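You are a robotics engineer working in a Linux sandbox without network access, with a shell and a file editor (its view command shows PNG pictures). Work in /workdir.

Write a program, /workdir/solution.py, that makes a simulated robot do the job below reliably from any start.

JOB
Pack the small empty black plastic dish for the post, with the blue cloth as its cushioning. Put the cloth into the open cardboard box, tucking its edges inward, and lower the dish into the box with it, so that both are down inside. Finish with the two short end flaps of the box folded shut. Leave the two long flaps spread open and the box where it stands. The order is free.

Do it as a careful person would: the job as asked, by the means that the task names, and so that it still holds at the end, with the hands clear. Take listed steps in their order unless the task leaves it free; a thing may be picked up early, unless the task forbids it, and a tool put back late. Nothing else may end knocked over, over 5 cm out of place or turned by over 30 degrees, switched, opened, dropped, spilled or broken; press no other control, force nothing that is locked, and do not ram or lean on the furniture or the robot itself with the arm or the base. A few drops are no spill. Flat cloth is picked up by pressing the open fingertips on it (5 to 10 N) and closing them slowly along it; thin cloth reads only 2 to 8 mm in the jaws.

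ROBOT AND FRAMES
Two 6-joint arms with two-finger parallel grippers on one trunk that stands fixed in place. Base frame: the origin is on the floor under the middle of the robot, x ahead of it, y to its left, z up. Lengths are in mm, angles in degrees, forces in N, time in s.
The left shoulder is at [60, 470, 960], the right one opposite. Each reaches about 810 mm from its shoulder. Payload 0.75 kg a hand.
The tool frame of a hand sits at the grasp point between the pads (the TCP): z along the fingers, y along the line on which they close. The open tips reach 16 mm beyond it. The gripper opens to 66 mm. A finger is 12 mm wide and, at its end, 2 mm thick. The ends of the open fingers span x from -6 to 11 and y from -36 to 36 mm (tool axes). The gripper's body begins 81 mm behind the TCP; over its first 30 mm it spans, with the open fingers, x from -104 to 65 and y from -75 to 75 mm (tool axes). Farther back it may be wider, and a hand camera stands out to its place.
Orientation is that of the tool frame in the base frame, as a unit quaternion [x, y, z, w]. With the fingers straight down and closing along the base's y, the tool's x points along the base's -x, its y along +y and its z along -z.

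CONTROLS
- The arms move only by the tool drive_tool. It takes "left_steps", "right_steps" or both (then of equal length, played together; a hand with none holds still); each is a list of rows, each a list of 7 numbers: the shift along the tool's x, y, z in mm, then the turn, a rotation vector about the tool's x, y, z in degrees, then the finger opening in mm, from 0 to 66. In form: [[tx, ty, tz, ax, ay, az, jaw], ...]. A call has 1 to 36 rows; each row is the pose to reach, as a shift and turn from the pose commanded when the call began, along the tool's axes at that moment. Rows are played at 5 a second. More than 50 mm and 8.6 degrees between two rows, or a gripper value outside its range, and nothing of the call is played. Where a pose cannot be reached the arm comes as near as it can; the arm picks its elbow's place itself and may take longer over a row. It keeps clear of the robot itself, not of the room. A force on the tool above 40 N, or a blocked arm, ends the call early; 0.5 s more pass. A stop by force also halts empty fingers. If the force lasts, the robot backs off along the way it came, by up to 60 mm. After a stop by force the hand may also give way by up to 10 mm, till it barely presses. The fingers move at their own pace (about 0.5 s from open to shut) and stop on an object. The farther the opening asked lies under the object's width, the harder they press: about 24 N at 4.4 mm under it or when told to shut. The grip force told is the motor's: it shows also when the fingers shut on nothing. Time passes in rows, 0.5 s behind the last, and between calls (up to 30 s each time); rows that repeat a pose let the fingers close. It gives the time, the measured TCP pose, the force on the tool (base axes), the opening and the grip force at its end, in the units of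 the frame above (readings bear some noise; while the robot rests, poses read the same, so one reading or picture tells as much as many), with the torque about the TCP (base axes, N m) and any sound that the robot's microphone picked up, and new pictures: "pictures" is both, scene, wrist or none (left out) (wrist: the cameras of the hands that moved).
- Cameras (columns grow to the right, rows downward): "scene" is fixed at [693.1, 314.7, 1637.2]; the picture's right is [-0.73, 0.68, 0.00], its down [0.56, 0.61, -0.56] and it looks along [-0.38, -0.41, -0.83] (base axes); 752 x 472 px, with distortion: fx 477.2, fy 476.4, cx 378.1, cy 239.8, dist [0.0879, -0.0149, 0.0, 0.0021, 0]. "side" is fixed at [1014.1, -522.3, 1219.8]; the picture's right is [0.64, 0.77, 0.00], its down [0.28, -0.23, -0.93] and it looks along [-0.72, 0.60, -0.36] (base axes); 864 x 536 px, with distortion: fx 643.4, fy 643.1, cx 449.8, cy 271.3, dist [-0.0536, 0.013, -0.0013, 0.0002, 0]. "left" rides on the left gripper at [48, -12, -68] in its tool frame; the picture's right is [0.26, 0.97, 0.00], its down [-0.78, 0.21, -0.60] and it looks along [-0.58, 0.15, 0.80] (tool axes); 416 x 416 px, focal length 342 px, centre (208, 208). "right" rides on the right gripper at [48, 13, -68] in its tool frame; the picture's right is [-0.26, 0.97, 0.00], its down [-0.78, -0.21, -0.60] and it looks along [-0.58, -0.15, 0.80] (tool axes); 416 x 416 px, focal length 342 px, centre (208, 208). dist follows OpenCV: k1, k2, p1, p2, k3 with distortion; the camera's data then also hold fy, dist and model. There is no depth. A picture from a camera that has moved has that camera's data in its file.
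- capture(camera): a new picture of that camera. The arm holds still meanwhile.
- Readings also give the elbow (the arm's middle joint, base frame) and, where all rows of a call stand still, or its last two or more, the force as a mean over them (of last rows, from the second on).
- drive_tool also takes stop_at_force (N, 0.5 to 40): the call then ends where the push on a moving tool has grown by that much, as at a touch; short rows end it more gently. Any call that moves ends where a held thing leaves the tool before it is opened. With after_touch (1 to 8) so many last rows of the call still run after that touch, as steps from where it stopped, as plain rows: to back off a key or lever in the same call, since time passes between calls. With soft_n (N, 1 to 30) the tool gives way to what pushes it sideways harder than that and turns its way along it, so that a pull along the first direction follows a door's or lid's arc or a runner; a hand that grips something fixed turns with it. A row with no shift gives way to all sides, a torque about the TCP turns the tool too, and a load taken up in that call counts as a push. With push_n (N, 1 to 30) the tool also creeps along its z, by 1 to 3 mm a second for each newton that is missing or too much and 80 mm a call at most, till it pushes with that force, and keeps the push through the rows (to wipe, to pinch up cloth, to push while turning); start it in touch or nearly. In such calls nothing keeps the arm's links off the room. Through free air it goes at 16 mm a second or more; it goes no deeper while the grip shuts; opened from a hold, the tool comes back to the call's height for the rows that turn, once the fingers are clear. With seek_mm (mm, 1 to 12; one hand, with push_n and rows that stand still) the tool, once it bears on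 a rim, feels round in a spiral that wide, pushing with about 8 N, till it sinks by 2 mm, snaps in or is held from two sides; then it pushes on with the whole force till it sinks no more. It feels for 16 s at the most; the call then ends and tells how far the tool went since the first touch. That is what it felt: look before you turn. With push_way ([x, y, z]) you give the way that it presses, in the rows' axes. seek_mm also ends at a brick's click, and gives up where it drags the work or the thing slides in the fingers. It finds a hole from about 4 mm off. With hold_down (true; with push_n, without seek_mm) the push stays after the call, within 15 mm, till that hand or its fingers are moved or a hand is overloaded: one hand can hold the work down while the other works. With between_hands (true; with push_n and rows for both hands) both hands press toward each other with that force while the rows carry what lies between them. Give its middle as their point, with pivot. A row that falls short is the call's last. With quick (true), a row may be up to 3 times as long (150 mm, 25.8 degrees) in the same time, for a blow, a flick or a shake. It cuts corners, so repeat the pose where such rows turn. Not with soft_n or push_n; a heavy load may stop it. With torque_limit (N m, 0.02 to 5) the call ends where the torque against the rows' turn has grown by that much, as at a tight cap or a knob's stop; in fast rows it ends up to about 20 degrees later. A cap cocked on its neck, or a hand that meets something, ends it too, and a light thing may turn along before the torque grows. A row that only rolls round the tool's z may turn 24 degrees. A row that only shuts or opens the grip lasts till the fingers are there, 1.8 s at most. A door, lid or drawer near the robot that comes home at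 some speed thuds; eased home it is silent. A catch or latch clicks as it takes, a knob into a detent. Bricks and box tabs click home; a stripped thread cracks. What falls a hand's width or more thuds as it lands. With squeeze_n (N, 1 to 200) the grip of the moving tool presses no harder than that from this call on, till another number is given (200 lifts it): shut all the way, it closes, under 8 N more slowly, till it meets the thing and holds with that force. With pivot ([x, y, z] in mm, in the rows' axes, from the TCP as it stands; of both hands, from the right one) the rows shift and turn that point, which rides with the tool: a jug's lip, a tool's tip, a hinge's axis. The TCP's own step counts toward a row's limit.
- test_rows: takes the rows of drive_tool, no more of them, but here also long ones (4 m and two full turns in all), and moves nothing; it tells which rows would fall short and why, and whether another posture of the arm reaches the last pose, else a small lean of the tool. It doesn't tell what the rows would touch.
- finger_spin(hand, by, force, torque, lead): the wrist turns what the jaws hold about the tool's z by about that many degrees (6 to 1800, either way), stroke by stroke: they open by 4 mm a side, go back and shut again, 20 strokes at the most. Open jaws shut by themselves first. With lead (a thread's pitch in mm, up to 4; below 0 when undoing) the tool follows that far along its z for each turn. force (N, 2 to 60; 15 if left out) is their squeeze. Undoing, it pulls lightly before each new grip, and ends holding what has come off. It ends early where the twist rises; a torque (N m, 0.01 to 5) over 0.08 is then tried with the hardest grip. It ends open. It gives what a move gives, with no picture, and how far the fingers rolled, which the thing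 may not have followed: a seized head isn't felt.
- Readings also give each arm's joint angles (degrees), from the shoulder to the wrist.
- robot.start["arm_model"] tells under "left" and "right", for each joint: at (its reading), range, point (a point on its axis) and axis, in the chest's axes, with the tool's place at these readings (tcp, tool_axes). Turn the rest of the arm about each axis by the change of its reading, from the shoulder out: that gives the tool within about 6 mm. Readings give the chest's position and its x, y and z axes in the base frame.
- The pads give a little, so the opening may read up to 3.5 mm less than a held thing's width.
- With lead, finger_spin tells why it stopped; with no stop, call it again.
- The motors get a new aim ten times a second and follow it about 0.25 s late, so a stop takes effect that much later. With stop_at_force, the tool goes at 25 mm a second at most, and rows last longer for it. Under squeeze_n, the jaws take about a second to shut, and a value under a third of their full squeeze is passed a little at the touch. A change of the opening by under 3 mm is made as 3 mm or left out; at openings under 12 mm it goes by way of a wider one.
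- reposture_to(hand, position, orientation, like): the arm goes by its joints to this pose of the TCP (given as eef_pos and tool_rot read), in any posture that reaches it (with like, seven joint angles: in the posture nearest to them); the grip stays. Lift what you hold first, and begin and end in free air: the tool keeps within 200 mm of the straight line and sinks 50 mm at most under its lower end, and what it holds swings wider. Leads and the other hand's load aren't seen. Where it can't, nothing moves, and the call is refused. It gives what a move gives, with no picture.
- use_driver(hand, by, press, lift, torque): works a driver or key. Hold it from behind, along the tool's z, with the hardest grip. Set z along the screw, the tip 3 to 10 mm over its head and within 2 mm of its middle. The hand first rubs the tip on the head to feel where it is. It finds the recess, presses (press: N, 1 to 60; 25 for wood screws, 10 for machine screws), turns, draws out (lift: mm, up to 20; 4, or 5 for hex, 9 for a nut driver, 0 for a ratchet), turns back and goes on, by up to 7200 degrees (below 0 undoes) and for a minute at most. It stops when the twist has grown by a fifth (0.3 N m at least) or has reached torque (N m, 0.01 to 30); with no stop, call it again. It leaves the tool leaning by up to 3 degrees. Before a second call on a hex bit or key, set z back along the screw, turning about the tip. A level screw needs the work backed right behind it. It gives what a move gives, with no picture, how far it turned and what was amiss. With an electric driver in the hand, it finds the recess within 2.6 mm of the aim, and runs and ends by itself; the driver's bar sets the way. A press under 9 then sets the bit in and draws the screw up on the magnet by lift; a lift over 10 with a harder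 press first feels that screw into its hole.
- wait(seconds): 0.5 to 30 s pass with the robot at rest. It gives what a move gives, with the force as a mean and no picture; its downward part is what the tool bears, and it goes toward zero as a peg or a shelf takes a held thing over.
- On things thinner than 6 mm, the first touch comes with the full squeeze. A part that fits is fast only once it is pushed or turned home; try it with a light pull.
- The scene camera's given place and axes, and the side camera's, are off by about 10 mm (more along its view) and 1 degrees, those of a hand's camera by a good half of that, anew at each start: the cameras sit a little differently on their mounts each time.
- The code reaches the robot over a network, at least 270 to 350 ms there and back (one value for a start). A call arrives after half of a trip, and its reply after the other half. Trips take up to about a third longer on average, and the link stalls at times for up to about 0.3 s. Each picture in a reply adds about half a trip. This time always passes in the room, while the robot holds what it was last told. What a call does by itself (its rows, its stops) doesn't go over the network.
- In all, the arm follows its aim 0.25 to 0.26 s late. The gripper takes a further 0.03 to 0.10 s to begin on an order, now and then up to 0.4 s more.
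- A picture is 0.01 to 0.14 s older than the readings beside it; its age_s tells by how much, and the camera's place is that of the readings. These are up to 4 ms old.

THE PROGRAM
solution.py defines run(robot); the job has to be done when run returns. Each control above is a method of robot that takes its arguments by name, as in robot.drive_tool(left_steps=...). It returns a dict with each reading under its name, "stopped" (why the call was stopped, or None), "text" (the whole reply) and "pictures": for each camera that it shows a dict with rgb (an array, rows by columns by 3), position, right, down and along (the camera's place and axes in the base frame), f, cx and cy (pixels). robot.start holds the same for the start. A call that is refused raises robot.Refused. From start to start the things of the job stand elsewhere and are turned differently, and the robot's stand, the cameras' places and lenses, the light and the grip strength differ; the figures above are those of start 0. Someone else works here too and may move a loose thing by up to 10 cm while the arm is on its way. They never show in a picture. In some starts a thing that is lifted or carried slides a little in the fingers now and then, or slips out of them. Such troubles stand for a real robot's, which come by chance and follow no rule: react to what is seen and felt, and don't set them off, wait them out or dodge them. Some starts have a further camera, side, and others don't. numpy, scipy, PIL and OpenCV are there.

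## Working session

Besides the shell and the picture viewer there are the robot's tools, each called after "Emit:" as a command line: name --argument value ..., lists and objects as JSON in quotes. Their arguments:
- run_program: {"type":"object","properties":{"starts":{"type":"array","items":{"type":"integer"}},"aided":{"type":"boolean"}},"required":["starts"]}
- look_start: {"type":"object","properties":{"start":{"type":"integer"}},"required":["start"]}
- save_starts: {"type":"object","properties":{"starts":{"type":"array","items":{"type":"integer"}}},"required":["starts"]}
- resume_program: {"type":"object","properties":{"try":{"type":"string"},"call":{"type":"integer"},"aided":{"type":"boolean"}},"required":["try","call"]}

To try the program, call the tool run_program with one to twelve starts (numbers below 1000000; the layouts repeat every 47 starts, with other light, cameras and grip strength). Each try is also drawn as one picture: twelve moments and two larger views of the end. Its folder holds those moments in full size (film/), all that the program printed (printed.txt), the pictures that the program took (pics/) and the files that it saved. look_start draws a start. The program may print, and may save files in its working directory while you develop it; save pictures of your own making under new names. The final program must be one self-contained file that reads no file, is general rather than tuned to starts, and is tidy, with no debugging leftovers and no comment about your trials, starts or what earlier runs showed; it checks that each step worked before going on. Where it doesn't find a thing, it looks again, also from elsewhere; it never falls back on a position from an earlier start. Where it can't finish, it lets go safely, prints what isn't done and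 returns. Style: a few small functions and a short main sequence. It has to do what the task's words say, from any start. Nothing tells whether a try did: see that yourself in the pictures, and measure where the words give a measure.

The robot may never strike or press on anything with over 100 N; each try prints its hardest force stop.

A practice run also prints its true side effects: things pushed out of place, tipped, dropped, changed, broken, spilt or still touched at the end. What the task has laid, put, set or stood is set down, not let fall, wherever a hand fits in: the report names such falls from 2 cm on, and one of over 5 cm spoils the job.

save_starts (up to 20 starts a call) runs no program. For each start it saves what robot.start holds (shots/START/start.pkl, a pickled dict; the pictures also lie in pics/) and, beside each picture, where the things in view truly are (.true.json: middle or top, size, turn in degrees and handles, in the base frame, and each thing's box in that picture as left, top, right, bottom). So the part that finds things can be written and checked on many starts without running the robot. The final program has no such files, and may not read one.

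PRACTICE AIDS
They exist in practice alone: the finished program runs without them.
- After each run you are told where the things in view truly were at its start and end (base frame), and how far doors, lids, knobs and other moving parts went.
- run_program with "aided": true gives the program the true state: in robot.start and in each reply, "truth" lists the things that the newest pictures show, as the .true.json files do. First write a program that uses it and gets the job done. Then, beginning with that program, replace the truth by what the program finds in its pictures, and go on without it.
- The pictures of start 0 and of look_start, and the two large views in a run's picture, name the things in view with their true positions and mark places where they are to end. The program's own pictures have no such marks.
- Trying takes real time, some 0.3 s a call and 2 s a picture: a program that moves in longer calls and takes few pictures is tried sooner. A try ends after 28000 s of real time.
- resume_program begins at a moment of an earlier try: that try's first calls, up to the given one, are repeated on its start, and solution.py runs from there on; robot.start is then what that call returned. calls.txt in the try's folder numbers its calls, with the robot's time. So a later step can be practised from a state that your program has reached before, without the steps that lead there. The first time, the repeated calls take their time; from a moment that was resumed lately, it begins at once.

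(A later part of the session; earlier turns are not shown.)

```bash
cd /workdir; cp dev/clean_030.py solution.py; d=$(ls -d runs/031_*); grep -v '^\s*$' $d/printed.txt | awk '/astride/{f=1} f' | grep -v "match\|TEXT" | cut -c1-125 | sed -n '20,75p'; ls $d/pics | grep png | tr '\n' ' '
```

```text
#69 r press<press_flap t=196/613 at=[ 386. -117.  866.] err=[4.3 4.5 2.1] F=[-3. -4. 11.] jaw=0.0/16.4 
#70 r cross<travel t=198/619 at=[ 386. -117.  934.] err=[ -4.1  -3.7 -13.9] F=[ 4.  6. -5.] jaw=0.0/16.4 
#71 r cross<travel t=200/622 at=[ 311.  -61. 1073.] err=[1.4 0.1 4.8] F=[-12. -21. -13.] jaw=66.0/0.1 
   fit 072_right at=[429.7 -57. ] yaw=60.5 error=[-3.1  0.6 -1.5] mount=[-2.5 -3.8  8.8] [0.89, 0.72, 0.58, 0.43, 0.32] share
      TRUE box [424.0, -50.0, 804.0] -117.0 0 flaps [-30.2, 90.0, -80.0, -80.0] ('dish', [421.0, -47.0, 811.0], '[-1.3 -4.  5
   flap 0 expected 90.0 reads 90
   plan right {'astride': '[483.  42. 891.] 30', 'turned': '[466.  14. 871.] 42'}
#73 r cross<travel t=204/629 at=[ 341.   14. 1064.] err=[-2.5 -2.1 -1. ] F=[-12. -24.  -9.] jaw=66.0/0.0 
   fit 074_right at=[426.8 -57. ] yaw=60.7 error=[-1.9 -0.1 -2. ] mount=[-2.5 -3.8 10. ] [0.98, 0.58, 0.67, 0.5, 0.44] share=
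      TRUE box [424.0, -50.0, 804.0] -117.0 0 flaps [-30.2, 90.0, -80.0, -80.0] ('dish', [421.0, -47.0, 811.0], '[-1.3 -4.  5
   flap 180 expected -30.0 reads -28
   plan right {'astride': '[479.  42. 891.] 31', 'turned': '[463.  14. 871.] 42'}
#75 r cross<travel t=213/642 at=[465.  18. 939.] err=[ 0.5 -0.1 -1.6] F=[2. 4. 6.] jaw=66.0/0.2 
#76 r move<turn_flap t=215/645 at=[479.  42. 892.] err=[1.5 1.1 0.8] F=[-18. -22.  -1.] jaw=66.0/0.1 
      TRUE box [424.0, -50.0, 804.0] -117.0 0 flaps [-30.2, 90.0, -80.0, -80.0] ('dish', [421.0, -47.0, 811.0], '[-1.3 -4.  5
#78 r move<turn_flap t=219/664 at=[465.  18. 876.] err=[ 2.3  5.6 23.6] F=[14. 19.  6.] jaw=9.6/20.7 
      TRUE box [409.0, -75.0, 804.0] -117.0 0 flaps [-27.2, 90.0, -80.0, -80.0] ('dish', [407.0, -71.0, 811.0], '[-2.7 -3.6 5
#80 r move<turn_flap t=222/670 at=[463.  14. 873.] err=[ 3.2  6.3 26.6] F=[11. 16.  5.] jaw=9.9/20.9 
      TRUE box [410.0, -75.0, 804.0] -117.0 0 flaps [-25.0, 90.0, -80.0, -80.0] ('dish', [407.0, -71.0, 811.0], '[-2.2 -4.5 5
#82 r grip<turn_flap t=224/675 at=[463.  14. 873.] err=[ 1.7  4.3 23.2] F=[6. 7. 1.] jaw=19.8/0.1 
      TRUE box [410.0, -75.0, 804.0] -117.0 0 flaps [-25.7, 90.0, -80.0, -80.0] ('dish', [407.0, -71.0, 811.0], '[-2.2 -4.5 5
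#84 r move<turn_flap t=226/683 at=[446. -16. 921.] err=[1.2 1.8 4. ] F=[13. 16. -4.] jaw=19.8/0.1 
      TRUE box [402.0, -89.0, 804.0] -117.0 0 flaps [-27.8, 90.0, -80.0, -80.0] ('dish', [400.0, -85.0, 811.0], '[-2.7 -3.6 5
#86 r cross<travel t=229/687 at=[460.   8. 938.] err=[0.8 2.8 2.2] F=[-16. -19.  -4.] jaw=0.0/16.7 
#87 r move<press_flap t=231/691 at=[453.  -4. 866.] err=[-0.5 -1.4  2. ] F=[ 7. 10.  4.] jaw=0.0/16.3 
#88 r press<press_flap t=234/699 at=[453.  -4. 866.] err=[ 1.8  1.1 -4.9] F=[ 1.  3. 10.] jaw=0.0/15.8 
#89 r cross<travel t=236/708 at=[453.  -4. 934.] err=[  0.5  -1.  -19. ] F=[-15. -18.  -3.] jaw=0.0/16.4 
#90 r cross<travel t=243/719 at=[ 338.   13. 1062.] err=[-1.   1.5 -0. ] F=[-12. -22. -11.] jaw=64.2/0.0 
   fit 091_right at=[403.6 -95.9] yaw=60.4 error=[-0.9 -0.  -2. ] mount=[-2.5 -3.8 10. ] [0.89, 0.66, 0.65, 0.38, 0.56] share
      TRUE box [402.0, -89.0, 804.0] -117.0 0 flaps [-80.0, 90.0, -80.0, -80.0] ('dish', [400.0, -84.0, 811.0], '[-3.5 -4.1 5
   flap 180 expected 90.0 reads -78
Trouble: a short flap is not shut
#92 r cross<travel t=249/727 at=[ 280. -410. 1091.] err=[-2.6 -2.3 -0.4] F=[10.  4.  4.] jaw=64.2/0.2 
   plan right {'astride': '[ 371. -151.  879.] 1', 'turned': '[ 364. -165.  871.] 41'}
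#93 r cross<travel t=253/733 at=[ 296.  -89. 1074.] err=[0.2 0.9 3.5] F=[-12. -19. -11.] jaw=64.2/0.1 
   fit 094_right at=[408.5 -95.3] yaw=60.0 error=[-2.6  1.  -1.8] mount=[-2.5 -3.8 10. ] [0.93, 0.73, 0.63, 0.4, 0.34] share=
      TRUE box [402.0, -89.0, 804.0] -117.0 0 flaps [-80.0, 90.0, -80.0, -80.0] ('dish', [400.0, -84.0, 811.0], '[-3.5 -4.1 5
   flap 0 expected 90 reads 90
   plan left {'astride': '[455.  35. 853.] 53', 'turned': '[429. -11. 871.] 46'}
#95 r cross<travel t=259/742 at=[ 280. -410. 1093.] err=[-2.8  1.2 -1.3] F=[12.  5.  6.] jaw=64.2/0.0 
#96 l cross<travel t=262/747 at=[ 325.   25. 1052.] err=[2.5 0.8 2.6] F=[-11.  20. -11.] jaw=64.2/0.0 
   fit 097_left at=[409.2 -82. ] yaw=63.5 error=[ 2.7 -1.4  0.4] mount=[ 5.  -1.2 -1.2] [0.96, 0.95, 0.59, 0.35, 0.41] share=
      TRUE box [402.0, -89.0, 804.0] -117.0 0 flaps [-80.0, 90.0, -80.0, -80.0] ('dish', [400.0, -84.0, 811.0], '[-3.5 -4.1 5
   flap 180 expected -78 reads -74
   plan left {'astride': '[452.  48. 856.] 51', 'turned': '[428.   1. 870.] 47'}
#98 l cross<travel t=272/763 at=[469.  81. 892.] err=[-18.1  -6.   95.1] F=[ 16. -12.   0.] jaw=64.2/0.1 
#99 l cross<travel t=275/767 at=[469.  81. 892.] err=[-4.8 -0.4 -0.8] F=[ 4. -2.  5.] jaw=64.2/0.1 
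#100 l move<turn_flap t=276/769 at=[452.  48. 853.] err=[ 2.  -1.   0.9] F=[-12.  11.   5.] jaw=64.2/0.1 
      TRUE box [402.0, -89.0, 804.0] -117.0 0 flaps [-80.0, 90.0, -80.0, -80.0] ('dish', [400.0, -84.0, 811.0], '[-3.5 -4.1 5
#102 l move<turn_flap t=280/785 at=[446.  36. 866.] err=[ 3.9 -3.  10.8] F=[-4.  4. -4.] jaw=2.4/21.0 
      TRUE box [402.0, -88.0, 804.0] -119.0 0 flaps [-45.0, 90.0, -80.0, -80.0] ('dish', [399.0, -83.0, 811.0], '[-2.9 -5.  5
#104 l move<turn_flap t=282/795 at=[440.  16. 868.] err=[ 9.4 15.6 15.9] F=[-0.  1. -2.] jaw=2.4/20.5 
      TRUE box [403.0, -85.0, 807.0] -119.0 2 flaps [-29.5, 90.0, -80.0, -80.0] ('dish', [400.0, -80.0, 814.0], '[-2.9 -5.  5
Trouble: the left hand did not arrive
#106 l grip<release t=284/805 at=[450.  31. 883.] err=[ 0.7  0.7 -0.2] F=[-1.  2. -4.] jaw=30.3/0.1 
#107 l move<release t=286/807 at=[438.  56. 973.] err=[  3.8   2.3 -31. ] F=[ 4. -5. -8.] jaw=30.3/0.0 
000_left.png 000_right.png 000_scene.png 000_side.png 001_scene.png 005_right.png 006_scene.png 008_right.png 011_right.png 030_right.png 032_right.png 033_scene.png 037_left.png 040_left.png 043_left.png 059_right.png 066_right.png 073_right.png 077_side.png 079_side.png 081_side.png 084_side.png 086_side.png 093_right.png 095_right.png 099_side.png 101_side.png 103_side.png 105_side.png 108_side.png 115_right.png 118_right.png 122_left.png 127_side.png 129_side.png 131_side.png 138_right.png 141_left.png 144_left.png 147_side.png 149_side.png 152_side.png 154_side.png 156_side.png 163_left.png 
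```

```bash
cd /workdir; ls; ls src dev | head -120; wc -l solution.py; diff solution.py dev/clean_030.py && echo same
```

```text
__pycache__
dev
pics
runs
shots
solution.py
src
src_bak_021
src_bak_023
src_bak_025
src_bak_027
src_bak_029
start0
dev:
an1.py
an2.py
an3.py
an4.py
an5.py
an6.py
an7.py
base.py
beds.png
beds.py
build.sh
clean_027.py
clean_030.py
debug.py
e1.py
e2.py
e3.py
e4.py
ends.py
key.py
kin.py
lib0.py
lib1.py
logs.py
m.png
m1.png
m2.png
mont.py
sum.py
t1.py
t10.py
t11.py
t12.py
t13.py
t14.py
t15.py
t16.py
t17.py
t18.py
t19.py
t2.py
t20.py
t21.py
t22.py
t23.py
t24.py
t25.py
t26.py
t27.py
t28.py
t29.py
t3.py
t30.py
t31.py
t32.pkl
t32.py
t33.py
t34.py
t35.py
t36.py
t37.py
t38.py
t39.py
t4.py
t40.py
t5.py
t6.py
t7.py
t8.py
t9.py
tab.py
tl.py
v1.py
v10.py
v2.py
v3.py
v4.py
v5.py
v6.py
v7.py
v8.py
v9.py
vis0.py
x1.py
x2.py

src:
p1.py
p2.py
p2b.py
p3.py
p4.py
p5.py
1075 solution.py
same
```

```bash
cd /workdir; sed -n 1,420p solution.py
```

```text
"""Pack the cloth and the dish into the cardboard box and fold its short flaps shut.

Lengths are in mm and angles in degrees. A pose is a 4 x 4 matrix.
"""
from contextlib import suppress
from functools import lru_cache, partial
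from itertools import product

import cv2
import numpy as np
from numpy.linalg import inv, norm
from scipy.optimize import least_squares
from scipy.spatial import ConvexHull
from scipy.spatial.transform import Rotation

X, Y, Z = np.eye(3)
TABLE = 761.0                                   # height of the work top
TRAVEL = TABLE + 220                            # an empty hand clears everything here
BOX_X, BOX_Y, FLOOR, RIM = 101.0, 55.0, 6.0, 86.0   # inside of the box, from its foot
FLAP, FLAP_OPEN, FLAP_SHUT = 54.5, -30.0, 90.0  # length and angles from upright
DISH_X, DISH_Y, DISH_Z, TAPER = 61.0, 39.0, 38.0, 10.0
CLOTH = 260.0                                   # its side
SHOULDERS = {"left": np.array([60.0, 470.0, 960.0]), "right": np.array([60.0, -470.0, 960.0])}
UPPER_ARM, FOREARM, HAND = 305.9, 300.0, 199.7
STRETCH = 577.0                                 # farthest from shoulder to wrist
TIP, WIDE = 16.0, 66.0                          # fingertips beyond the TCP, full opening


class Mishap(Exception):
    """Something went wrong that another attempt may put right."""


# Geometry

def shift(x=0.0, y=0.0, z=0.0):
    pose = np.eye(4)
    pose[:3, 3] = x, y, z
    return pose


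def turn(axis, angle=1.0):
    pose = np.eye(4)
    pose[:3, :3] = cv2.Rodrigues(np.radians(np.multiply(axis, float(angle))))[0]
    return pose


def turn_vector(pose):
    return Rotation.from_matrix(pose[:3, :3]).as_rotvec(degrees=True)


def turned_in_place(pose, vector):
    return shift(*pose[:3, 3]) @ turn(vector) @ shift(*-pose[:3, 3]) @ pose


def on_table(x, y, yaw=0.0):
    return shift(x, y, TABLE) @ turn(Z, yaw)


def apply(pose, points):
    return np.asarray(points) @ pose[:3, :3].T + pose[:3, 3]


def apart(first, second):
    return norm((first - second)[:3, 3])


def bearing(vector):
    return np.degrees(np.arctan2(vector[1], vector[0]))


DOWN = turn(Y, 180)                             # fingers straight down


# Shapes, each a list of convex point sets in the thing's own frame

def rectangle(x0, x1, y0, y1, z=0.0):
    return np.array([(x0, y0, z), (x1, y0, z), (x1, y1, z), (x0, y1, z)], float)


def hinge(side):
    """Frame of a flap's hinge (side 0 or 180: short, 90 or 270: long): y along it, x into the box, z up."""
    return turn(Z, side) @ shift(-BOX_Y if side % 180 else -BOX_X, 0, RIM)


def flap_plate(frame, angle, half_width, thickness=0.0):
    return apply(frame @ turn(Y, angle - 90), rectangle(0, FLAP, -half_width, half_width, thickness))


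def box_plates(flaps):
    """Long flaps, short flaps at their angles (None leaves one out), walls and floor."""
    floor = rectangle(-BOX_X, BOX_X, -BOX_Y, BOX_Y, FLOOR)
    top = floor + (RIM - FLOOR) * Z
    longs = [flap_plate(hinge(side) @ shift(z=3), -80, BOX_X + 2) for side in (90, 270)]
    shorts = [flap_plate(hinge(end), angle, BOX_Y - 1) for end, angle in flaps.items() if angle is not None]
    walls = [(floor[i - 1], floor[i], top[i], top[i - 1]) for i in range(4)]
    return np.array(longs + shorts + walls + [floor])


def rounded(half_x, half_y, radius, z):
    angles = np.radians([quarter + a for quarter in (0, 90, 180, 270) for a in (1, 23, 45, 67, 89)])
    arc = np.c_[np.cos(angles), np.sin(angles)]
    return np.c_[np.sign(arc) * (half_x - radius, half_y - radius) + radius * arc, np.full(len(arc), z)]


OPENING = [rectangle(-BOX_X, BOX_X, -BOX_Y, BOX_Y, RIM)]
DISH_SHAPE = [np.r_[rounded(DISH_X, DISH_Y, 16, DISH_Z), rounded(DISH_X - 8, DISH_Y - 8, 10, 0)]]
DISH_FLOOR = [rounded(DISH_X - 14, DISH_Y - 14, 8, 0)]      # glossy, so not always dark


def hand_shape(jaw, trail=0):
    """Fingers, gripper body, both hand cameras and wrist, perhaps with a trail of the space they came through."""
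    parts = []
    for side in (1, -1):
        inner = side * jaw / 2
        root = rectangle(-18, 29, inner, inner + side * 24, -45)
        parts += [(rectangle(-4, 8, inner, inner + side * 3, TIP), root), (root, root - 34 * Z)]
    for outline, front, back in (((-22, 27, -75, 75), -79, -100), ((30, 66, -30, 30), -60, -100),
                                 ((-112, -25, -27, 27), -90, -135), ((-35, 35, -35, 35), -98, -222)):
        parts.append((rectangle(*outline, front), rectangle(*outline, back - trail)))
    return [np.concatenate(part) for part in parts]


def finger_outline(margin):
    """Points round the open fingertips as the hand's camera sees them, a margin outside their edges."""
    edges = (((8.5, 35, TIP), (15, 42, -9), X), ((7, 33, TIP), (0.5, 33, TIP), 0.7 * (Z - Y)),
             ((-1.2, 33, TIP), (-5.5, 33, -9), -0.7 * (X + Y)))
    points = np.concatenate([along(*np.array(ends), 3) + margin * outward for *ends, outward in edges])
    return np.r_[points, points * (1, -1, 1)]


def along(start, end, spacing):
    return np.linspace(start, end, int(norm(end - start) / spacing) + 2)


def dotted(plates):
    """Points all over some rectangular plates."""
    return np.concatenate([along(p, p + d - a, 8) for a, b, _, d in plates for p in along(a, b, 8)])


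@lru_cache(maxsize=None)
def hand_planes(jaw):
    parts = hand_shape(jaw, trail=100)
    return np.array([ConvexHull(part).equations for part in parts]), np.concatenate(parts)


def room(pose, jaw, obstacles):
    """How far the hand keeps from the obstacle points and from the table; negative in a collision."""
    planes, corners = hand_planes(jaw)
    gaps = planes[..., :3] @ apply(inv(pose), obstacles).T + planes[..., 3:]
    return min(gaps.max(axis=1).min(), apply(pose, corners[corners[:, 2] < 0])[:, 2].min() - TABLE)


# Seeing

CELL = 3.0
GRID = np.stack(np.broadcast_arrays(np.arange(90, 1000, CELL)[:, None], np.arange(-750, 750, CELL), TABLE), -1)
REACH = np.min([norm((GRID - shoulder)[..., :2], axis=2) for shoulder in SHOULDERS.values()], axis=0)
WORKSPACE = (REACH < 830) & (GRID[..., 0] > 230)            # within reach and ahead of the trunk
MOUNT_SHIFTS = 1.25 * np.array(list(product(range(-15, 16), repeat=3)))


class View:
    """One picture, and what it shows of the table."""

    def __init__(self, picture):
        self.pose = shift(*picture["position"])
        axes = np.transpose([picture["right"], picture["down"], picture["along"]])
        self.pose[:3, :3] = Rotation.from_matrix(axes).as_matrix()
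        self.focal = np.array([picture["f"], picture.get("fy", picture["f"])])
        self.centre = np.array([picture["cx"], picture["cy"]]) - 0.5
        self.lens = picture.get("dist", np.zeros(5))
        logs = np.log(cv2.GaussianBlur(picture["rgb"].astype(np.float32), (0, 0), 1) + 10)
        self.light, self.warmth = logs.mean(axis=2), logs[..., 0] - logs[..., 2]
        self.free = np.ones(self.light.shape, np.uint8)

    def mask_robot(self, shape):
        """Leave out the robot, and balance the colours on its black parts."""
        robot = self.silhouette(shape) > 0
        self.free = 1 - cv2.dilate(np.uint8(robot), np.ones((31, 31)))
        grey = robot & (self.light <= np.median(self.light[robot])) if robot.any() else self.free > 0
        self.warmth -= np.median(self.warmth[grey])

    def project(self, points, pose=None):
        """Pixels of these points; those behind the camera land far outside the picture."""
        local = apply(inv(self.pose if pose is None else pose), points)
        x, y = np.moveaxis(local[..., :2] / np.maximum(local[..., 2:], 1), -1, 0)
        k1, k2, p1, p2 = self.lens[:4]
        r2 = np.minimum(x * x + y * y, 1.5)
        gain = 1 + k1 * r2 + k2 * r2 * r2
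        bent = np.stack([x * gain + 2 * p1 * x * y + p2 * (r2 + 2 * x * x),
                         y * gain + 2 * p2 * x * y + p1 * (r2 + 2 * y * y)], -1)
        return np.where(local[..., 2:] > 1, np.clip(bent * self.focal + self.centre, -9999, 9999), -9999)

    def silhouette(self, shape):
        outlines = [self.project(part) for part in shape]
        return filled(self.light.shape, [pixels for pixels in outlines if (pixels > -9999).all()])

    def hide(self, shape):
        self.free = self.free * (1 - self.silhouette(shape))

    def sample(self, image, points):
        pixels = self.project(points).astype(np.float32)
        return cv2.remap(image.astype(np.float32), pixels, None, cv2.INTER_LINEAR)

    def from_above(self, image):
        """The image thrown on the table's cells, as far as the camera sees them steeply enough."""
        eye = self.pose[:3, 3]
        return self.sample(image, GRID) * (norm((GRID - eye)[..., :2], axis=2) < 2.5 * (eye[2] - TABLE))

    def card(self):
        return np.clip((self.warmth - 0.25) / 0.2, 0, 1)

    def blue(self):
        return np.clip((-self.warmth - 0.15) / 0.2, 0, 1)

    def neutral(self):
        return np.abs(self.warmth) < 0.18

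    def dark(self):
        bright = np.percentile(self.light, 80)
        return np.clip((bright - 0.2 - self.light) / 0.7, 0, 1) * np.clip(1.5 - np.abs(self.warmth) / 0.15, 0, 1)


def filled(size, outlines):
    mask = np.zeros(size, np.uint8)
    for outline in outlines:
        cv2.fillConvexPoly(mask, cv2.convexHull(np.int32(np.round(outline * 8))), 1, shift=3)
    return mask


def stencil(view, shape, hollow, pose):
    """The shape less its hollow, as the camera throws it on the table, and a ring around it."""
    eye = view.pose[:3, 3]

    def thrown(part):
        rays = apply(pose, part) - eye
        return (eye + rays * (TABLE - eye[2]) / rays[:, 2:] - pose[:3, 3])[:, 1::-1] / CELL

    half = int(min(np.abs(thrown(np.concatenate(shape))).max(), 200)) + 8
    body, hole = (filled((2 * half + 1,) * 2, [thrown(part) + half for part in parts]) for parts in (shape, hollow))
    ring = cv2.dilate(body, cv2.getStructuringElement(cv2.MORPH_ELLIPSE, (13, 13))) - body
    return body * (1 - hole), ring


def agreement(colour, seen, masks):
    """For each place: how clearly the colour fills the first mask and not the second (up to 1)."""
    stats = []
    for mask in masks:
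        weight, total, squares = (cv2.filter2D(seen * colour ** power, -1, np.float32(mask) / max(mask.sum(), 1),
                                               borderType=cv2.BORDER_CONSTANT) for power in range(3))
        weight = np.maximum(weight, 1e-3)
        stats.append((weight, total / weight, np.maximum(squares / weight - (total / weight) ** 2, 0)))
    (seen_in, mean_in, spread_in), (seen_out, mean_out, spread_out) = stats
    step = (mean_in - mean_out) / 2
    coverage = np.minimum(seen_in, seen_out)
    return step / np.sqrt(step ** 2 + (spread_in + spread_out) / 2 + 0.03) * np.minimum(coverage * 3, coverage ** 0.15)


def match(view, colour, shape, hollow, allowed, yaw=None):
    """Best score and pose for a shape of this colour; allowed weighs the cells of the table."""
    top, seen = view.from_above(colour), view.from_above(view.free)
    eye, points = view.pose[:3, 3], np.concatenate(shape)
    scale = (eye[2] - TABLE) / (eye[2] - TABLE - 0.7 * points[:, 2].max())
    lump = cv2.GaussianBlur(top * seen, (0, 0), norm(points[:, :2], axis=1).max() / CELL / 2) * allowed
    spot, score = GRID[np.unravel_index(lump.argmax(), lump.shape)][:2], 0.0
    for turns in (range(0, 180, 20), range(0, 180, 12), range(-6, 7, 3)) if yaw is None else [[0]] * 4:
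        found = []
        for angle in np.add(turns, yaw or 0):
            scores = allowed * agreement(top, seen, stencil(view, shape, hollow, on_table(*spot, angle)))
            found.append((scores.max(), angle, *GRID[np.unravel_index(scores.argmax(), scores.shape)][:2]))
        score, yaw, *place = max(found)
        spot = spot + (place - spot) / scale
    return score, on_table(*spot, yaw)


def largest_blob(mask, thinnest):
    solid = cv2.morphologyEx(np.uint8(mask), cv2.MORPH_OPEN, np.ones((thinnest, thinnest)))
    _, labels, stats, _ = cv2.connectedComponentsWithStats(solid)
    return (labels == np.r_[0, stats[1:, cv2.CC_STAT_AREA]].argmax()) & (solid > 0)


def blue_patch(view):
    """The cells of the table that the cloth covers."""
    return largest_blob((view.from_above(view.blue() * view.free) > 0.5) & (REACH < 980), 7)


def finger_contrast(view, hand):
    """For each shift of the camera on its mount: how clearly the dark fingers show where they then should."""
    outside, inside = (view.sample(view.light, apply(hand, finger_outline(margin) - MOUNT_SHIFTS[:, None]))
                       for margin in (0.8, -0.8))
    return np.clip(outside - inside, -0.2, 0.6).mean(axis=1)


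def edge_strength(view, pixels, normals, offsets):
    """Change of brightness and colour across an edge, at offsets (pixels) along its normals."""
    def read(image, distances):
        spots = np.float32(pixels[:, None] + distances[:, None] * normals[:, None])
        return cv2.remap(np.float32(image), spots, None, cv2.INTER_LINEAR)

    steps = [read(image, offsets + 1) - read(image, offsets - 1) for image in (view.light, 2 * view.warmth)]
    return norm(steps, axis=0) * (read(cv2.erode(view.free, np.ones((5, 5)), borderValue=0), offsets) > 0.99)


def edge_points(view, edges, plates, pose, camera):
    """Points on the edges that no plate hides, with their pixels and their normals in the picture."""
    runs = [along(a, b, 4) for a, b in edges]
    points = np.concatenate([(run[1:] + run[:-1]) / 2 for run in runs])
    pixels = view.project(apply(pose, points), camera)
    ahead = view.project(apply(pose, np.concatenate([run[1:] for run in runs])), camera) - pixels
    normals = ahead[:, ::-1] * (1, -1) / np.maximum(norm(ahead, axis=1, keepdims=True), 1e-6)
    seen = cv2.remap(view.free, np.float32(pixels[None]), None, cv2.INTER_NEAREST)[0] > 0
    rays = apply(inv(pose), camera[:3, 3]) - points
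    for a, b, _, d in plates:
        to_plate = inv(np.array([b - a, d - a, np.cross(b - a, d - a)]))
        start, way = (points - a) @ to_plate, rays @ to_plate
        share = -start[:, 2] / (way[:, 2] + 1e-12)
        hit = (np.abs(start[:, :2] + share[:, None] * way[:, :2] - 0.5) < 0.51).all(axis=1)
        seen &= ~(hit & (share * norm(rays, axis=1) > 4))
    return points[seen], pixels[seen], normals[seen]


def corrected(pose, error):
    """The hand's true pose, given its read pose and the error of the reading (height and two tilts)."""
    return shift(z=error[0]) @ turned_in_place(pose, [*error[1:], 0])


def fit_edges(view, edges, plates, pose, hand, error, doubt):
    """Fit a thing on the table, and the error of the hand's reading, to the edges in a wrist picture.

    Returns the share of the edges that the picture confirms, the pose, the error and the camera's pose.
    """
    mount = inv(corrected(hand, error)) @ view.pose
    guess = np.r_[pose[:2, 3], bearing(pose[:, 0]), error]

    def misses(trial):
        placed = view.project(apply(on_table(*trial[:3]), points), corrected(hand, trial[3:]) @ mount)
        return np.r_[((placed - targets) * normals).sum(axis=1), 4 * (trial[3:] - error) / doubt]

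    for radius in (16, 12, 8, 6, 4, 3):
        camera = corrected(hand, guess[3:]) @ mount
        points, pixels, normals = edge_points(view, edges, plates, on_table(*guess[:3]), camera)
        if len(points) < 30:
            return 0.0, pose, error, view.pose
        offsets = np.arange(-radius, radius + 0.1, 0.5)
        strength = edge_strength(view, pixels, normals, offsets)
        best = (strength * np.exp(-0.5 * (offsets / radius) ** 2)).argmax(axis=1)
        clear = strength.max(axis=1) > 0.05
        points, targets, normals = points[clear], (pixels + offsets[best, None] * normals)[clear], normals[clear]
        scale = max(radius / 4, 0.8) ** 2
        weights = scale / (scale + misses(guess) ** 2) if radius < 16 else np.ones(len(points) + 3)
        weights[-3:] = 1
        guess = least_squares(lambda trial: np.sqrt(weights) * misses(trial), guess, method="trf").x
    share = np.sum(np.abs(misses(guess)[:-3]) < 2) / len(clear)
    return share, on_table(*guess[:3]), guess[3:], corrected(hand, guess[3:]) @ mount


def sides(corners):
    return list(zip(corners, np.roll(corners, -1, axis=0)))


def box_edges(plates):
    return [edge for flap in plates[:-5] for edge in sides(flap)] + [wall[1:3] for wall in plates[-5:-1]]


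def dish_edges(view, pose):
    outline = cv2.convexHull(np.float32(view.project(apply(pose, DISH_SHAPE[0]))), returnPoints=False)
    return sides(DISH_SHAPE[0][outline.ravel()])


def flap_angle(view, box, end, expected):
    """The angle at which a short flap shows as an even area with clear free edges."""
    def clarity(edges):
        _, pixels, normals = edge_points(view, edges, box_plates({}), box, view.pose)
        if len(pixels) < 6:
            return 0.0
        strength = edge_strength(view, pixels, normals, np.array([-0.7, 0.7])).mean(axis=1)
        return np.mean(strength / (strength + 0.15))

    def support(angle):
        flap = flap_plate(hinge(end), angle, BOX_Y - 1, thickness=2.5)
        face = apply(box, dotted([0.75 * flap + 0.25 * flap.mean(axis=0)]))[None]
        light = view.sample(view.light, face)[view.sample(view.free, face) > 0.99]
        if len(light) < 8:
            return 0.0
        likelihood = 1.3 if abs(angle - expected) < 20 else 1.0
        return likelihood * (clarity(sides(flap)[1:2]) + clarity(sides(flap)[0:3:2])) / (1 + light.std() / 0.05)

    return max(range(-82, 93, 2), key=support)


def found_in_box(view, box, colour, least):
    """The middle (x, y) of a patch of this colour in the box, or None if it fills less than the least share."""
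    x, y = np.meshgrid(np.arange(-110, 111, 2), np.arange(-60, 61, 2))
    points = apply(box, np.dstack(np.broadcast_arrays(x, y, RIM - 10)))
    opening = view.sample(view.silhouette(apply(box, OPENING)) * view.free, points) > 0.5
    patch = largest_blob(opening & (view.sample(colour, points) > 0.5), 5)
    return (x[patch].mean(), y[patch].mean()) if patch.sum() > least * opening.sum() else None


def overhang(view, box):
    """A frame on the rim (x inward) amid the longest stretch that the cloth hangs over, or None."""
    longest, middle = 2, None
    for side, half in zip((0, 90, 180, 270), (BOX_Y, BOX_X) * 2):
        line = along(-8 * X - half * Y, -8 * X + half * Y, 4)[1:-1]
        covered = line[view.sample(view.blue() * view.free, apply(box @ hinge(side), line)[None])[0] > 0.5, 1]
        if len(covered) > longest:
            longest = len(covered)
            middle = box @ hinge(side) @ shift(y=np.clip(covered[longest // 2], 35 - half, half - 35))
    return middle


# Moving

class Arm:
    """One arm. Its callers speak of true poses; it allows for reading errors and joint friction."""

    def __init__(self, robot, side, readings):
        self.robot, self.side, self.readings = robot, side, readings
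        self.shoulder, self.sign = SHOULDERS[side], np.sign(SHOULDERS[side][1])
        self.error, self.jaw, self.picked_at = np.zeros(3), WIDE, None
```

```bash
cd /workdir; sed -n 420,760p solution.py
```

```text
        self.error, self.jaw, self.picked_at = np.zeros(3), WIDE, None
        self.lead = np.array([0, 1.0, -0.3, 0, 0, 0])
        self.mount_evidence = -(norm(MOUNT_SHIFTS, axis=1) / 80) ** 2
        self.resync()

    def reading(self, name):
        return self.readings[f"{self.side}_{name}"]

    def read_pose(self):
        pose = shift(*self.reading("eef_pos"))
        pose[:3, :3] = Rotation.from_quat(self.reading("tool_rot")).as_matrix()
        return pose

    def resync(self):
        """Take the readings as the place aimed at, and infer the command that holds the arm there."""
        self.aim = self.joints(self.read_pose())
        self.command = self.pose_at(self.aim + self.lead)

    def pose(self):
        return corrected(self.pose_at(self.aim), self.error)

    def as_read(self, pose):
        return corrected(pose, -self.error)

    def mount_shift(self, view):
        """How far the hand's camera sits off its told place, judged by the fingers in its pictures so far."""
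        hand = self.read_pose()
        if self.reading("opening") > WIDE - 1:
            self.mount_evidence += finger_contrast(view, hand)
        return shift(*hand[:3, :3] @ MOUNT_SHIFTS[self.mount_evidence.argmax()])

    def distance(self, point):
        return norm((point - self.shoulder)[:2])

    def wrist(self, pose):
        """The way from the shoulder to the wrist."""
        return apply(pose, -HAND * Z) - self.shoulder

    def joints(self, pose):
        """Waist, rise of the upper arm, bend of the elbow and the three wrist angles."""
        wrist = self.wrist(pose)
        span = min(norm(wrist), UPPER_ARM + FOREARM - 1)
        bend = np.arccos((span ** 2 - UPPER_ARM ** 2 - FOREARM ** 2) / (2 * UPPER_ARM * FOREARM))
        rise = np.arcsin(wrist[2] / norm(wrist)) + np.arcsin(FOREARM * np.sin(bend) / span)
        arm = [bearing(wrist), *np.degrees([rise, bend])]
        rest = turn(Y, arm[1] - arm[2]) @ turn(Z, -arm[0]) @ pose @ turn(Y, -90)
        return np.r_[arm, np.degrees([np.arctan2(rest[1, 0], -rest[2, 0]), np.arccos(rest[0, 0]),
                                      np.arctan2(rest[0, 1], rest[0, 2])])]

    def pose_at(self, joints):
        waist, rise, bend, twist, pitch, roll = joints
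        elbow = shift(*self.shoulder) @ turn(Z, waist) @ turn(Y, -rise) @ shift(UPPER_ARM)
        wrist = elbow @ turn(Y, bend) @ shift(FOREARM) @ turn(X, twist) @ turn(Y, pitch)
        return wrist @ turn(X, roll) @ shift(HAND) @ turn(Y, 90)

    def strain(self, pose):
        """By how much this pose passes each of the arm's limits, roughly in mm."""
        pose = self.as_read(pose)
        wrist = self.wrist(pose)
        excess = max(norm(wrist) - STRETCH, 0)
        _, rise, _, twist, pitch, roll = self.joints(shift(*-excess * wrist / norm(wrist)) @ pose)
        angles = 13 - rise, abs(twist) - 100, pitch - 120, 22 - pitch, abs(roll) - 145
        return np.r_[excess, 4 * np.maximum(angles, 0)]

    def eased(self, pose):
        """This pose with the fingers leaning outward just as far as the arm needs to reach it."""
        pose = self.as_read(pose)
        outward = turn(Z, bearing(pose[:3, 3] - self.shoulder))[:3, :3]
        span, back = ((vector @ outward)[::2] for vector in (pose[:3, 3] - self.shoulder, -HAND * pose[:3, 2]))
        cosine = ((STRETCH + 4) ** 2 - span @ span - HAND ** 2) / (2 * norm(span) * norm(back))
        lean = np.degrees(np.arccos(np.clip(cosine, -1, 1))) + bearing(span) - bearing(back) % 360
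        return corrected(turned_in_place(pose, -max(lean, 0) * outward[:, 1]), self.error)

    def facing(self, point, lean=0.0):
        """The hand at a point, leaning outward from the shoulder, its camera looking outward too."""
        return shift(*point) @ turn(Z, bearing(point - self.shoulder)) @ turn(Y, -lean) @ DOWN

    def shape(self):
        hand = self.read_pose()
        cube = 45 * np.array(list(product((-1, 1), repeat=3)))
        chain = [self.shoulder - 100 * Z, self.shoulder, self.reading("elbow"), apply(hand, -HAND * Z)]
        links = [np.r_[cube + a, cube + b] for a, b in zip(chain, chain[1:])]
        return [apply(hand, part) for part in hand_shape(self.reading("opening"))] + links

    def drive(self, rows, **options):
        """Play rows; False if the robot stopped them early."""
        self.readings.update(self.robot.drive_tool(**{self.side + "_steps": rows}, **options))
        if self.readings["stopped"] or options:
            self.resync()
        if self.readings["stopped"]:
            self.command = self.read_pose()
        return not self.readings["stopped"]

    def follow(self, poses, jaw=None):
        """Go through closely spaced poses while the opening changes evenly to jaw; a load stays held."""
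        jaws = np.linspace(self.jaw, self.jaw if jaw is None or self.carries() else jaw, len(poses) + 1)[1:]
        way, last = [], self.command
        for pose, self.jaw in zip(poses, jaws):
            joints = self.joints(self.as_read(self.eased(pose)))
            slack = (-0.1, 0.25, -0.9, 0, 0, 0), (0.1, 0.0049 * self.distance(pose[:3, 3]), 0.2, 0, 0, 0)
            self.lead, self.aim = np.clip(self.lead + 6 * (joints - self.aim), *slack), joints
            way += [(step, self.jaw) for step in between(last, self.pose_at(joints + self.lead), 49, 8.5)]
            last = way[-1][0]
        for first in range(0, len(way), 36):
            steps = [(inv(self.command) @ pose, opening) for pose, opening in way[first:first + 36]]
            self.command = self.command @ steps[-1][0]
            if not self.drive([[*step[:3, 3], *turn_vector(step), opening] for step, opening in steps]):
                raise Mishap(self.readings["stopped"])
        miss = inv(self.read_pose()) @ self.pose_at(self.aim)
        if norm(miss[:3, 3]) > 30 or norm(turn_vector(miss)) > 10:
            self.resync()
            raise Mishap(f"the {self.side} hand did not arrive")

    def move(self, *poses, jaw=None, step=30):
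        """Go straight from pose to pose."""
        poses = [self.pose(), *poses]
        self.follow([p for a, b in zip(poses, poses[1:]) for p in between(a, b, step, step / 5 + 1)], jaw)

    def travel(self, goal, height=TRAVEL, jaw=None):
        """Go through free air. After a stop, go on: once, or more often if a stretched arm feels its friction."""
        for _ in range(4):
            with suppress(Mishap):
                return self.cross(goal, height, jaw)
            if norm(self.wrist(self.read_pose())) < STRETCH - 10:
                break
        self.cross(goal, height, jaw)

    def cross(self, goal, height, jaw):
        """Rise to a safe height, cross over with the wrist turning the way its joints allow, and descend."""
        start = self.pose()
        ends = [self.eased(shift(z=max(0, height - pose[2, 3])) @ pose) for pose in (start, goal)]
        first, last = (self.joints(pose) for pose in ends)
        count = int(max(apart(*ends) / 40, norm((last - first)[[0, 3, 4, 5]]) / 7.5)) + 2
        crossing = [self.pose_at(joints) for joints in np.linspace(first, last, count)]
        for pose, point in zip(crossing, np.linspace(ends[0][:3, 3], ends[1][:3, 3], count)):
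            pose[:3, 3] = point
        self.follow(between(start, ends[0], 35, 7) + crossing[1:] + between(ends[1], goal, 35, 7), jaw)
        self.command = self.pose_at(self.joints(self.read_pose()) + self.lead)

    def reposture(self):
        """Go back by the joints to the posture that the arm started in."""
        names = {"position": "eef_pos", "orientation": "tool_rot", "like": "joint angles"}
        posture = {key: self.robot.start[f"{self.side}_{name}"] for key, name in names.items()}
        with suppress(self.robot.Refused):
            self.readings.update(self.robot.reposture_to(hand=self.side, **posture))
        self.resync()

    def grip(self, jaw):
        self.jaw = jaw
        self.drive([[0, 0, 0, 0, 0, 0, jaw]] * 2)

    def press(self, force, jaws):
        """Press straight down for one row per opening."""
        self.jaw = jaws[-1]
        way = self.command[:3, :3].T @ -Z
        self.drive([[0, 0, 0, 0, 0, 0, jaw] for jaw in jaws], push_n=force, push_way=way.tolist())

    def holds(self):
        return self.jaw == 0 and self.reading("opening") > 0.8

    def carries(self):
        return self.holds() and self.picked_at is not None

    def confirm_hold(self, name):
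        if not self.holds():
            raise Mishap(f"the {name} is not in the fingers")

    def release(self, jaw):
        """Open a little and draw the fingers out."""
        self.picked_at = None
        self.grip(max(jaw, self.jaw))
        drawn = self.pose() @ shift(z=-40)
        self.move(drawn, shift(z=60) @ drawn, step=15)


def between(start, end, step, swing):
    """Poses on the straight way to end, at most step mm and swing degrees apart."""
    offset, vector = end[:3, 3] - start[:3, 3], turn_vector(end @ inv(start))
    count = int(max(norm(offset) / step, norm(vector) / swing)) + 1
    shares = np.arange(1, count + 1) / count
    return [shift(*offset * share) @ turned_in_place(start, vector * share) for share in shares]


# Planning

def plan(ways, freedoms, spare=0):
    """The best of several ways to do a step, as (arm, poses).

    A way is (arm, function). The function takes some numbers, each best at zero and about 1 for a
    tolerable deviation, and gives named stations: (pose, opening, obstacle points). The arm rather
    keeps a spare length of its stretch unused.
    """
    def faults(numbers, arm, way):
        stations = way(*numbers).values()
        cramped = [12 - room(*station) for station in stations]
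        strained = np.concatenate([arm.strain(pose) for pose, _, _ in stations])
        stretched = [norm(arm.wrist(arm.as_read(pose))) + spare - STRETCH for pose, _, _ in stations]
        return np.r_[numbers, np.maximum(cramped, 0) / 3, strained / 3, np.maximum(stretched, 0) / 12]

    results = []
    for arm, way in sorted(ways, key=lambda option: norm(faults(np.zeros(freedoms), *option)))[:12]:
        fit = least_squares(faults, np.zeros(freedoms), args=(arm, way), ftol=0.01, max_nfev=25)
        results.append((fit.cost, arm, {name: station[0] for name, station in way(*fit.x).items()}))
    return min(results, key=lambda result: result[0])[1:]


# Finding the things

class Bench:
    """The two arms, and where the things were last seen."""

    SIGHT = {"box": (RIM, 330), "dish": (DISH_Z, 260), "cloth": (0, 460)}   # height and distance of a look

    def __init__(self, robot):
        readings = dict(robot.start)
        self.robot, self.arms = robot, [Arm(robot, side, readings) for side in SHOULDERS]
        self.flaps = {0: FLAP_OPEN, 180: FLAP_OPEN}
        self.places, self.first_places, self.trust = {}, {}, np.ones(REACH.shape)

    def view(self, arm=None):
        """A new picture from this arm's hand, or from the scene camera."""
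        camera = arm.side if arm else "scene"
        view = View(self.robot.capture(camera=camera)["pictures"][camera])
        if arm:
            view.pose = arm.mount_shift(view) @ view.pose
        view.mask_robot([part for each in self.arms for part in each.shape()])
        if arm:
            view.pose = corrected(arm.read_pose(), arm.error) @ inv(arm.read_pose()) @ view.pose
        return view

    def obstacles(self, without=None):
        flaps = {end: angle for end, angle in self.flaps.items() if end != without}
        return apply(self.places["box"], dotted(box_plates(flaps)))

    def out_from_under(self, points, margin):
        """The shortest shift that leaves a margin between these points and the box's flaps, seen from above."""
        box, exits = self.places["box"], []
        for (axis, size), sign in product(enumerate((BOX_X + FLAP, BOX_Y + FLAP)), (1, -1)):
            way = sign * box[:3, axis]
            exits.append(way * max(size + margin - np.min((points - box[:3, 3]) @ way), 0))
        return shift(*min(exits, key=norm))

    def homeward(self):
        """A short shift that takes the box back toward its first place, if it has clearly been nudged."""
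        offset = (self.first_places["box"] - self.places["box"])[:3, 3]
        return shift(*offset * np.clip(norm(offset) - 10, 0, 20) / max(norm(offset), 1))

    def nearest_arm(self, *names):
        for name in names:
            if name not in self.places:
                self.search(name)
        return min(self.arms, key=lambda arm: max(arm.distance(self.places[name][:3, 3]) for name in names))

    def park(self, arm):
        rest = arm.facing(arm.shoulder + (220, -60 * arm.sign, 130))
        if apart(arm.pose(), rest) > 30:
            arm.travel(rest, jaw=WIDE)

    def withdraw(self, arm):
        """Put back what the hand still carries, let go, and take the hand out of the way."""
        if arm.carries():
            arm.travel(arm.picked_at)
        if arm.pose()[2, 3] < TRAVEL - 40:
            arm.release(30)
        self.park(arm)

    def clear_hands(self):
        for arm in self.arms:
            for _ in range(2):
                try:
                    self.withdraw(arm)
                    break
                except (Mishap, self.robot.Refused):
                    arm.reposture()

    def spot(self, view, name, within=None, yaw=None):
        """A score (0.7 is a clear find) and the thing's pose in this picture. With within, near its last place."""
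        if name != "box":
            view.hide(apply(self.places["box"], box_plates(self.flaps)))
        if name == "cloth":
            cells = GRID[blue_patch(view)]
            return 5 * len(cells) * (CELL / CLOTH) ** 2, shift(*cells.sum(axis=0) / max(len(cells), 1))
        allowed = WORKSPACE * self.trust
        if within:
            distance = norm(GRID - self.places[name][:3, 3], axis=2) / within
            allowed = (distance < 1) * (1 - 0.08 * distance)
        if name == "box":
            score, pose = match(view, view.card(), box_plates(self.flaps), OPENING, allowed, yaw)
        else:
            score, pose = match(view, view.dark(), DISH_SHAPE, DISH_FLOOR, allowed, yaw)
        if pose[:, 0] @ self.first_places.get(name, pose)[:, 0] < 0:
            pose = pose @ turn(Z, 180)
        return score, pose

    def look_at(self, arm, point, distance, line=None):
        """Point the hand's camera at a place, from the shoulder's side or along a line, and take a picture."""
        swing = 0 if line is None else (bearing(point - arm.shoulder) - bearing(line) + 90) % 180 - 90
        stand_off = turn(Z, swing) @ shift(0.44 * distance - 48, -0.07 * distance * arm.sign, 68 - 0.89 * distance)
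        for lean in range(0, 46, 2):
            pose = arm.facing(point, lean) @ stand_off
            pose[2, 3] = max(pose[2, 3], TRAVEL - 30)
            if not arm.strain(pose).any():
                break
        self.park(next(other for other in self.arms if other is not arm))
        arm.travel(pose, TRAVEL - 30, WIDE)
        return self.view(arm)

    def search(self, name):
        """Find a thing anywhere: in the scene picture, else by looking over the table with both hands."""
        def views():
            yield self.view()
            for arm in self.arms:
                self.park(arm)
            yield self.view()
            for angle, arm in product((30, 55, 5, -20), self.arms):
                point = apply(on_table(*arm.shoulder[:2], -angle * arm.sign), 540 * X)
                yield self.look_at(arm, point, 500)

        best = 0.5
        for view in views():
            score, pose = self.spot(view, name)
            if score > best:
                best, self.places[name] = score, pose
            if best > 0.65:
                break
        if best == 0.5:
            raise Mishap(f"the {name} was not found")

    def inspect(self, arm, name, along_it=0, line=None):
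        """Measure a thing's pose from close by with this arm's camera, and return the picture."""
        height, distance = self.SIGHT[name]
        for attempt in range(5):
            expected = self.places[name]
            around = norm(GRID - expected[:3, 3], axis=2) < 70
            self.trust[around] = 0.75           # a place that stays unconfirmed counts less in later searches
            view = self.look_at(arm, apply(expected, (along_it, 0, height)), distance + 15 * attempt, line)
            steady = name == "box" and name in self.first_places and attempt < 2
            score, pose = self.spot(view, name, within=180, yaw=bearing(expected[:, 0]) if steady else None)
            if score < (0.4 if name == "box" else 0.55):
                self.search(name)
                continue
```

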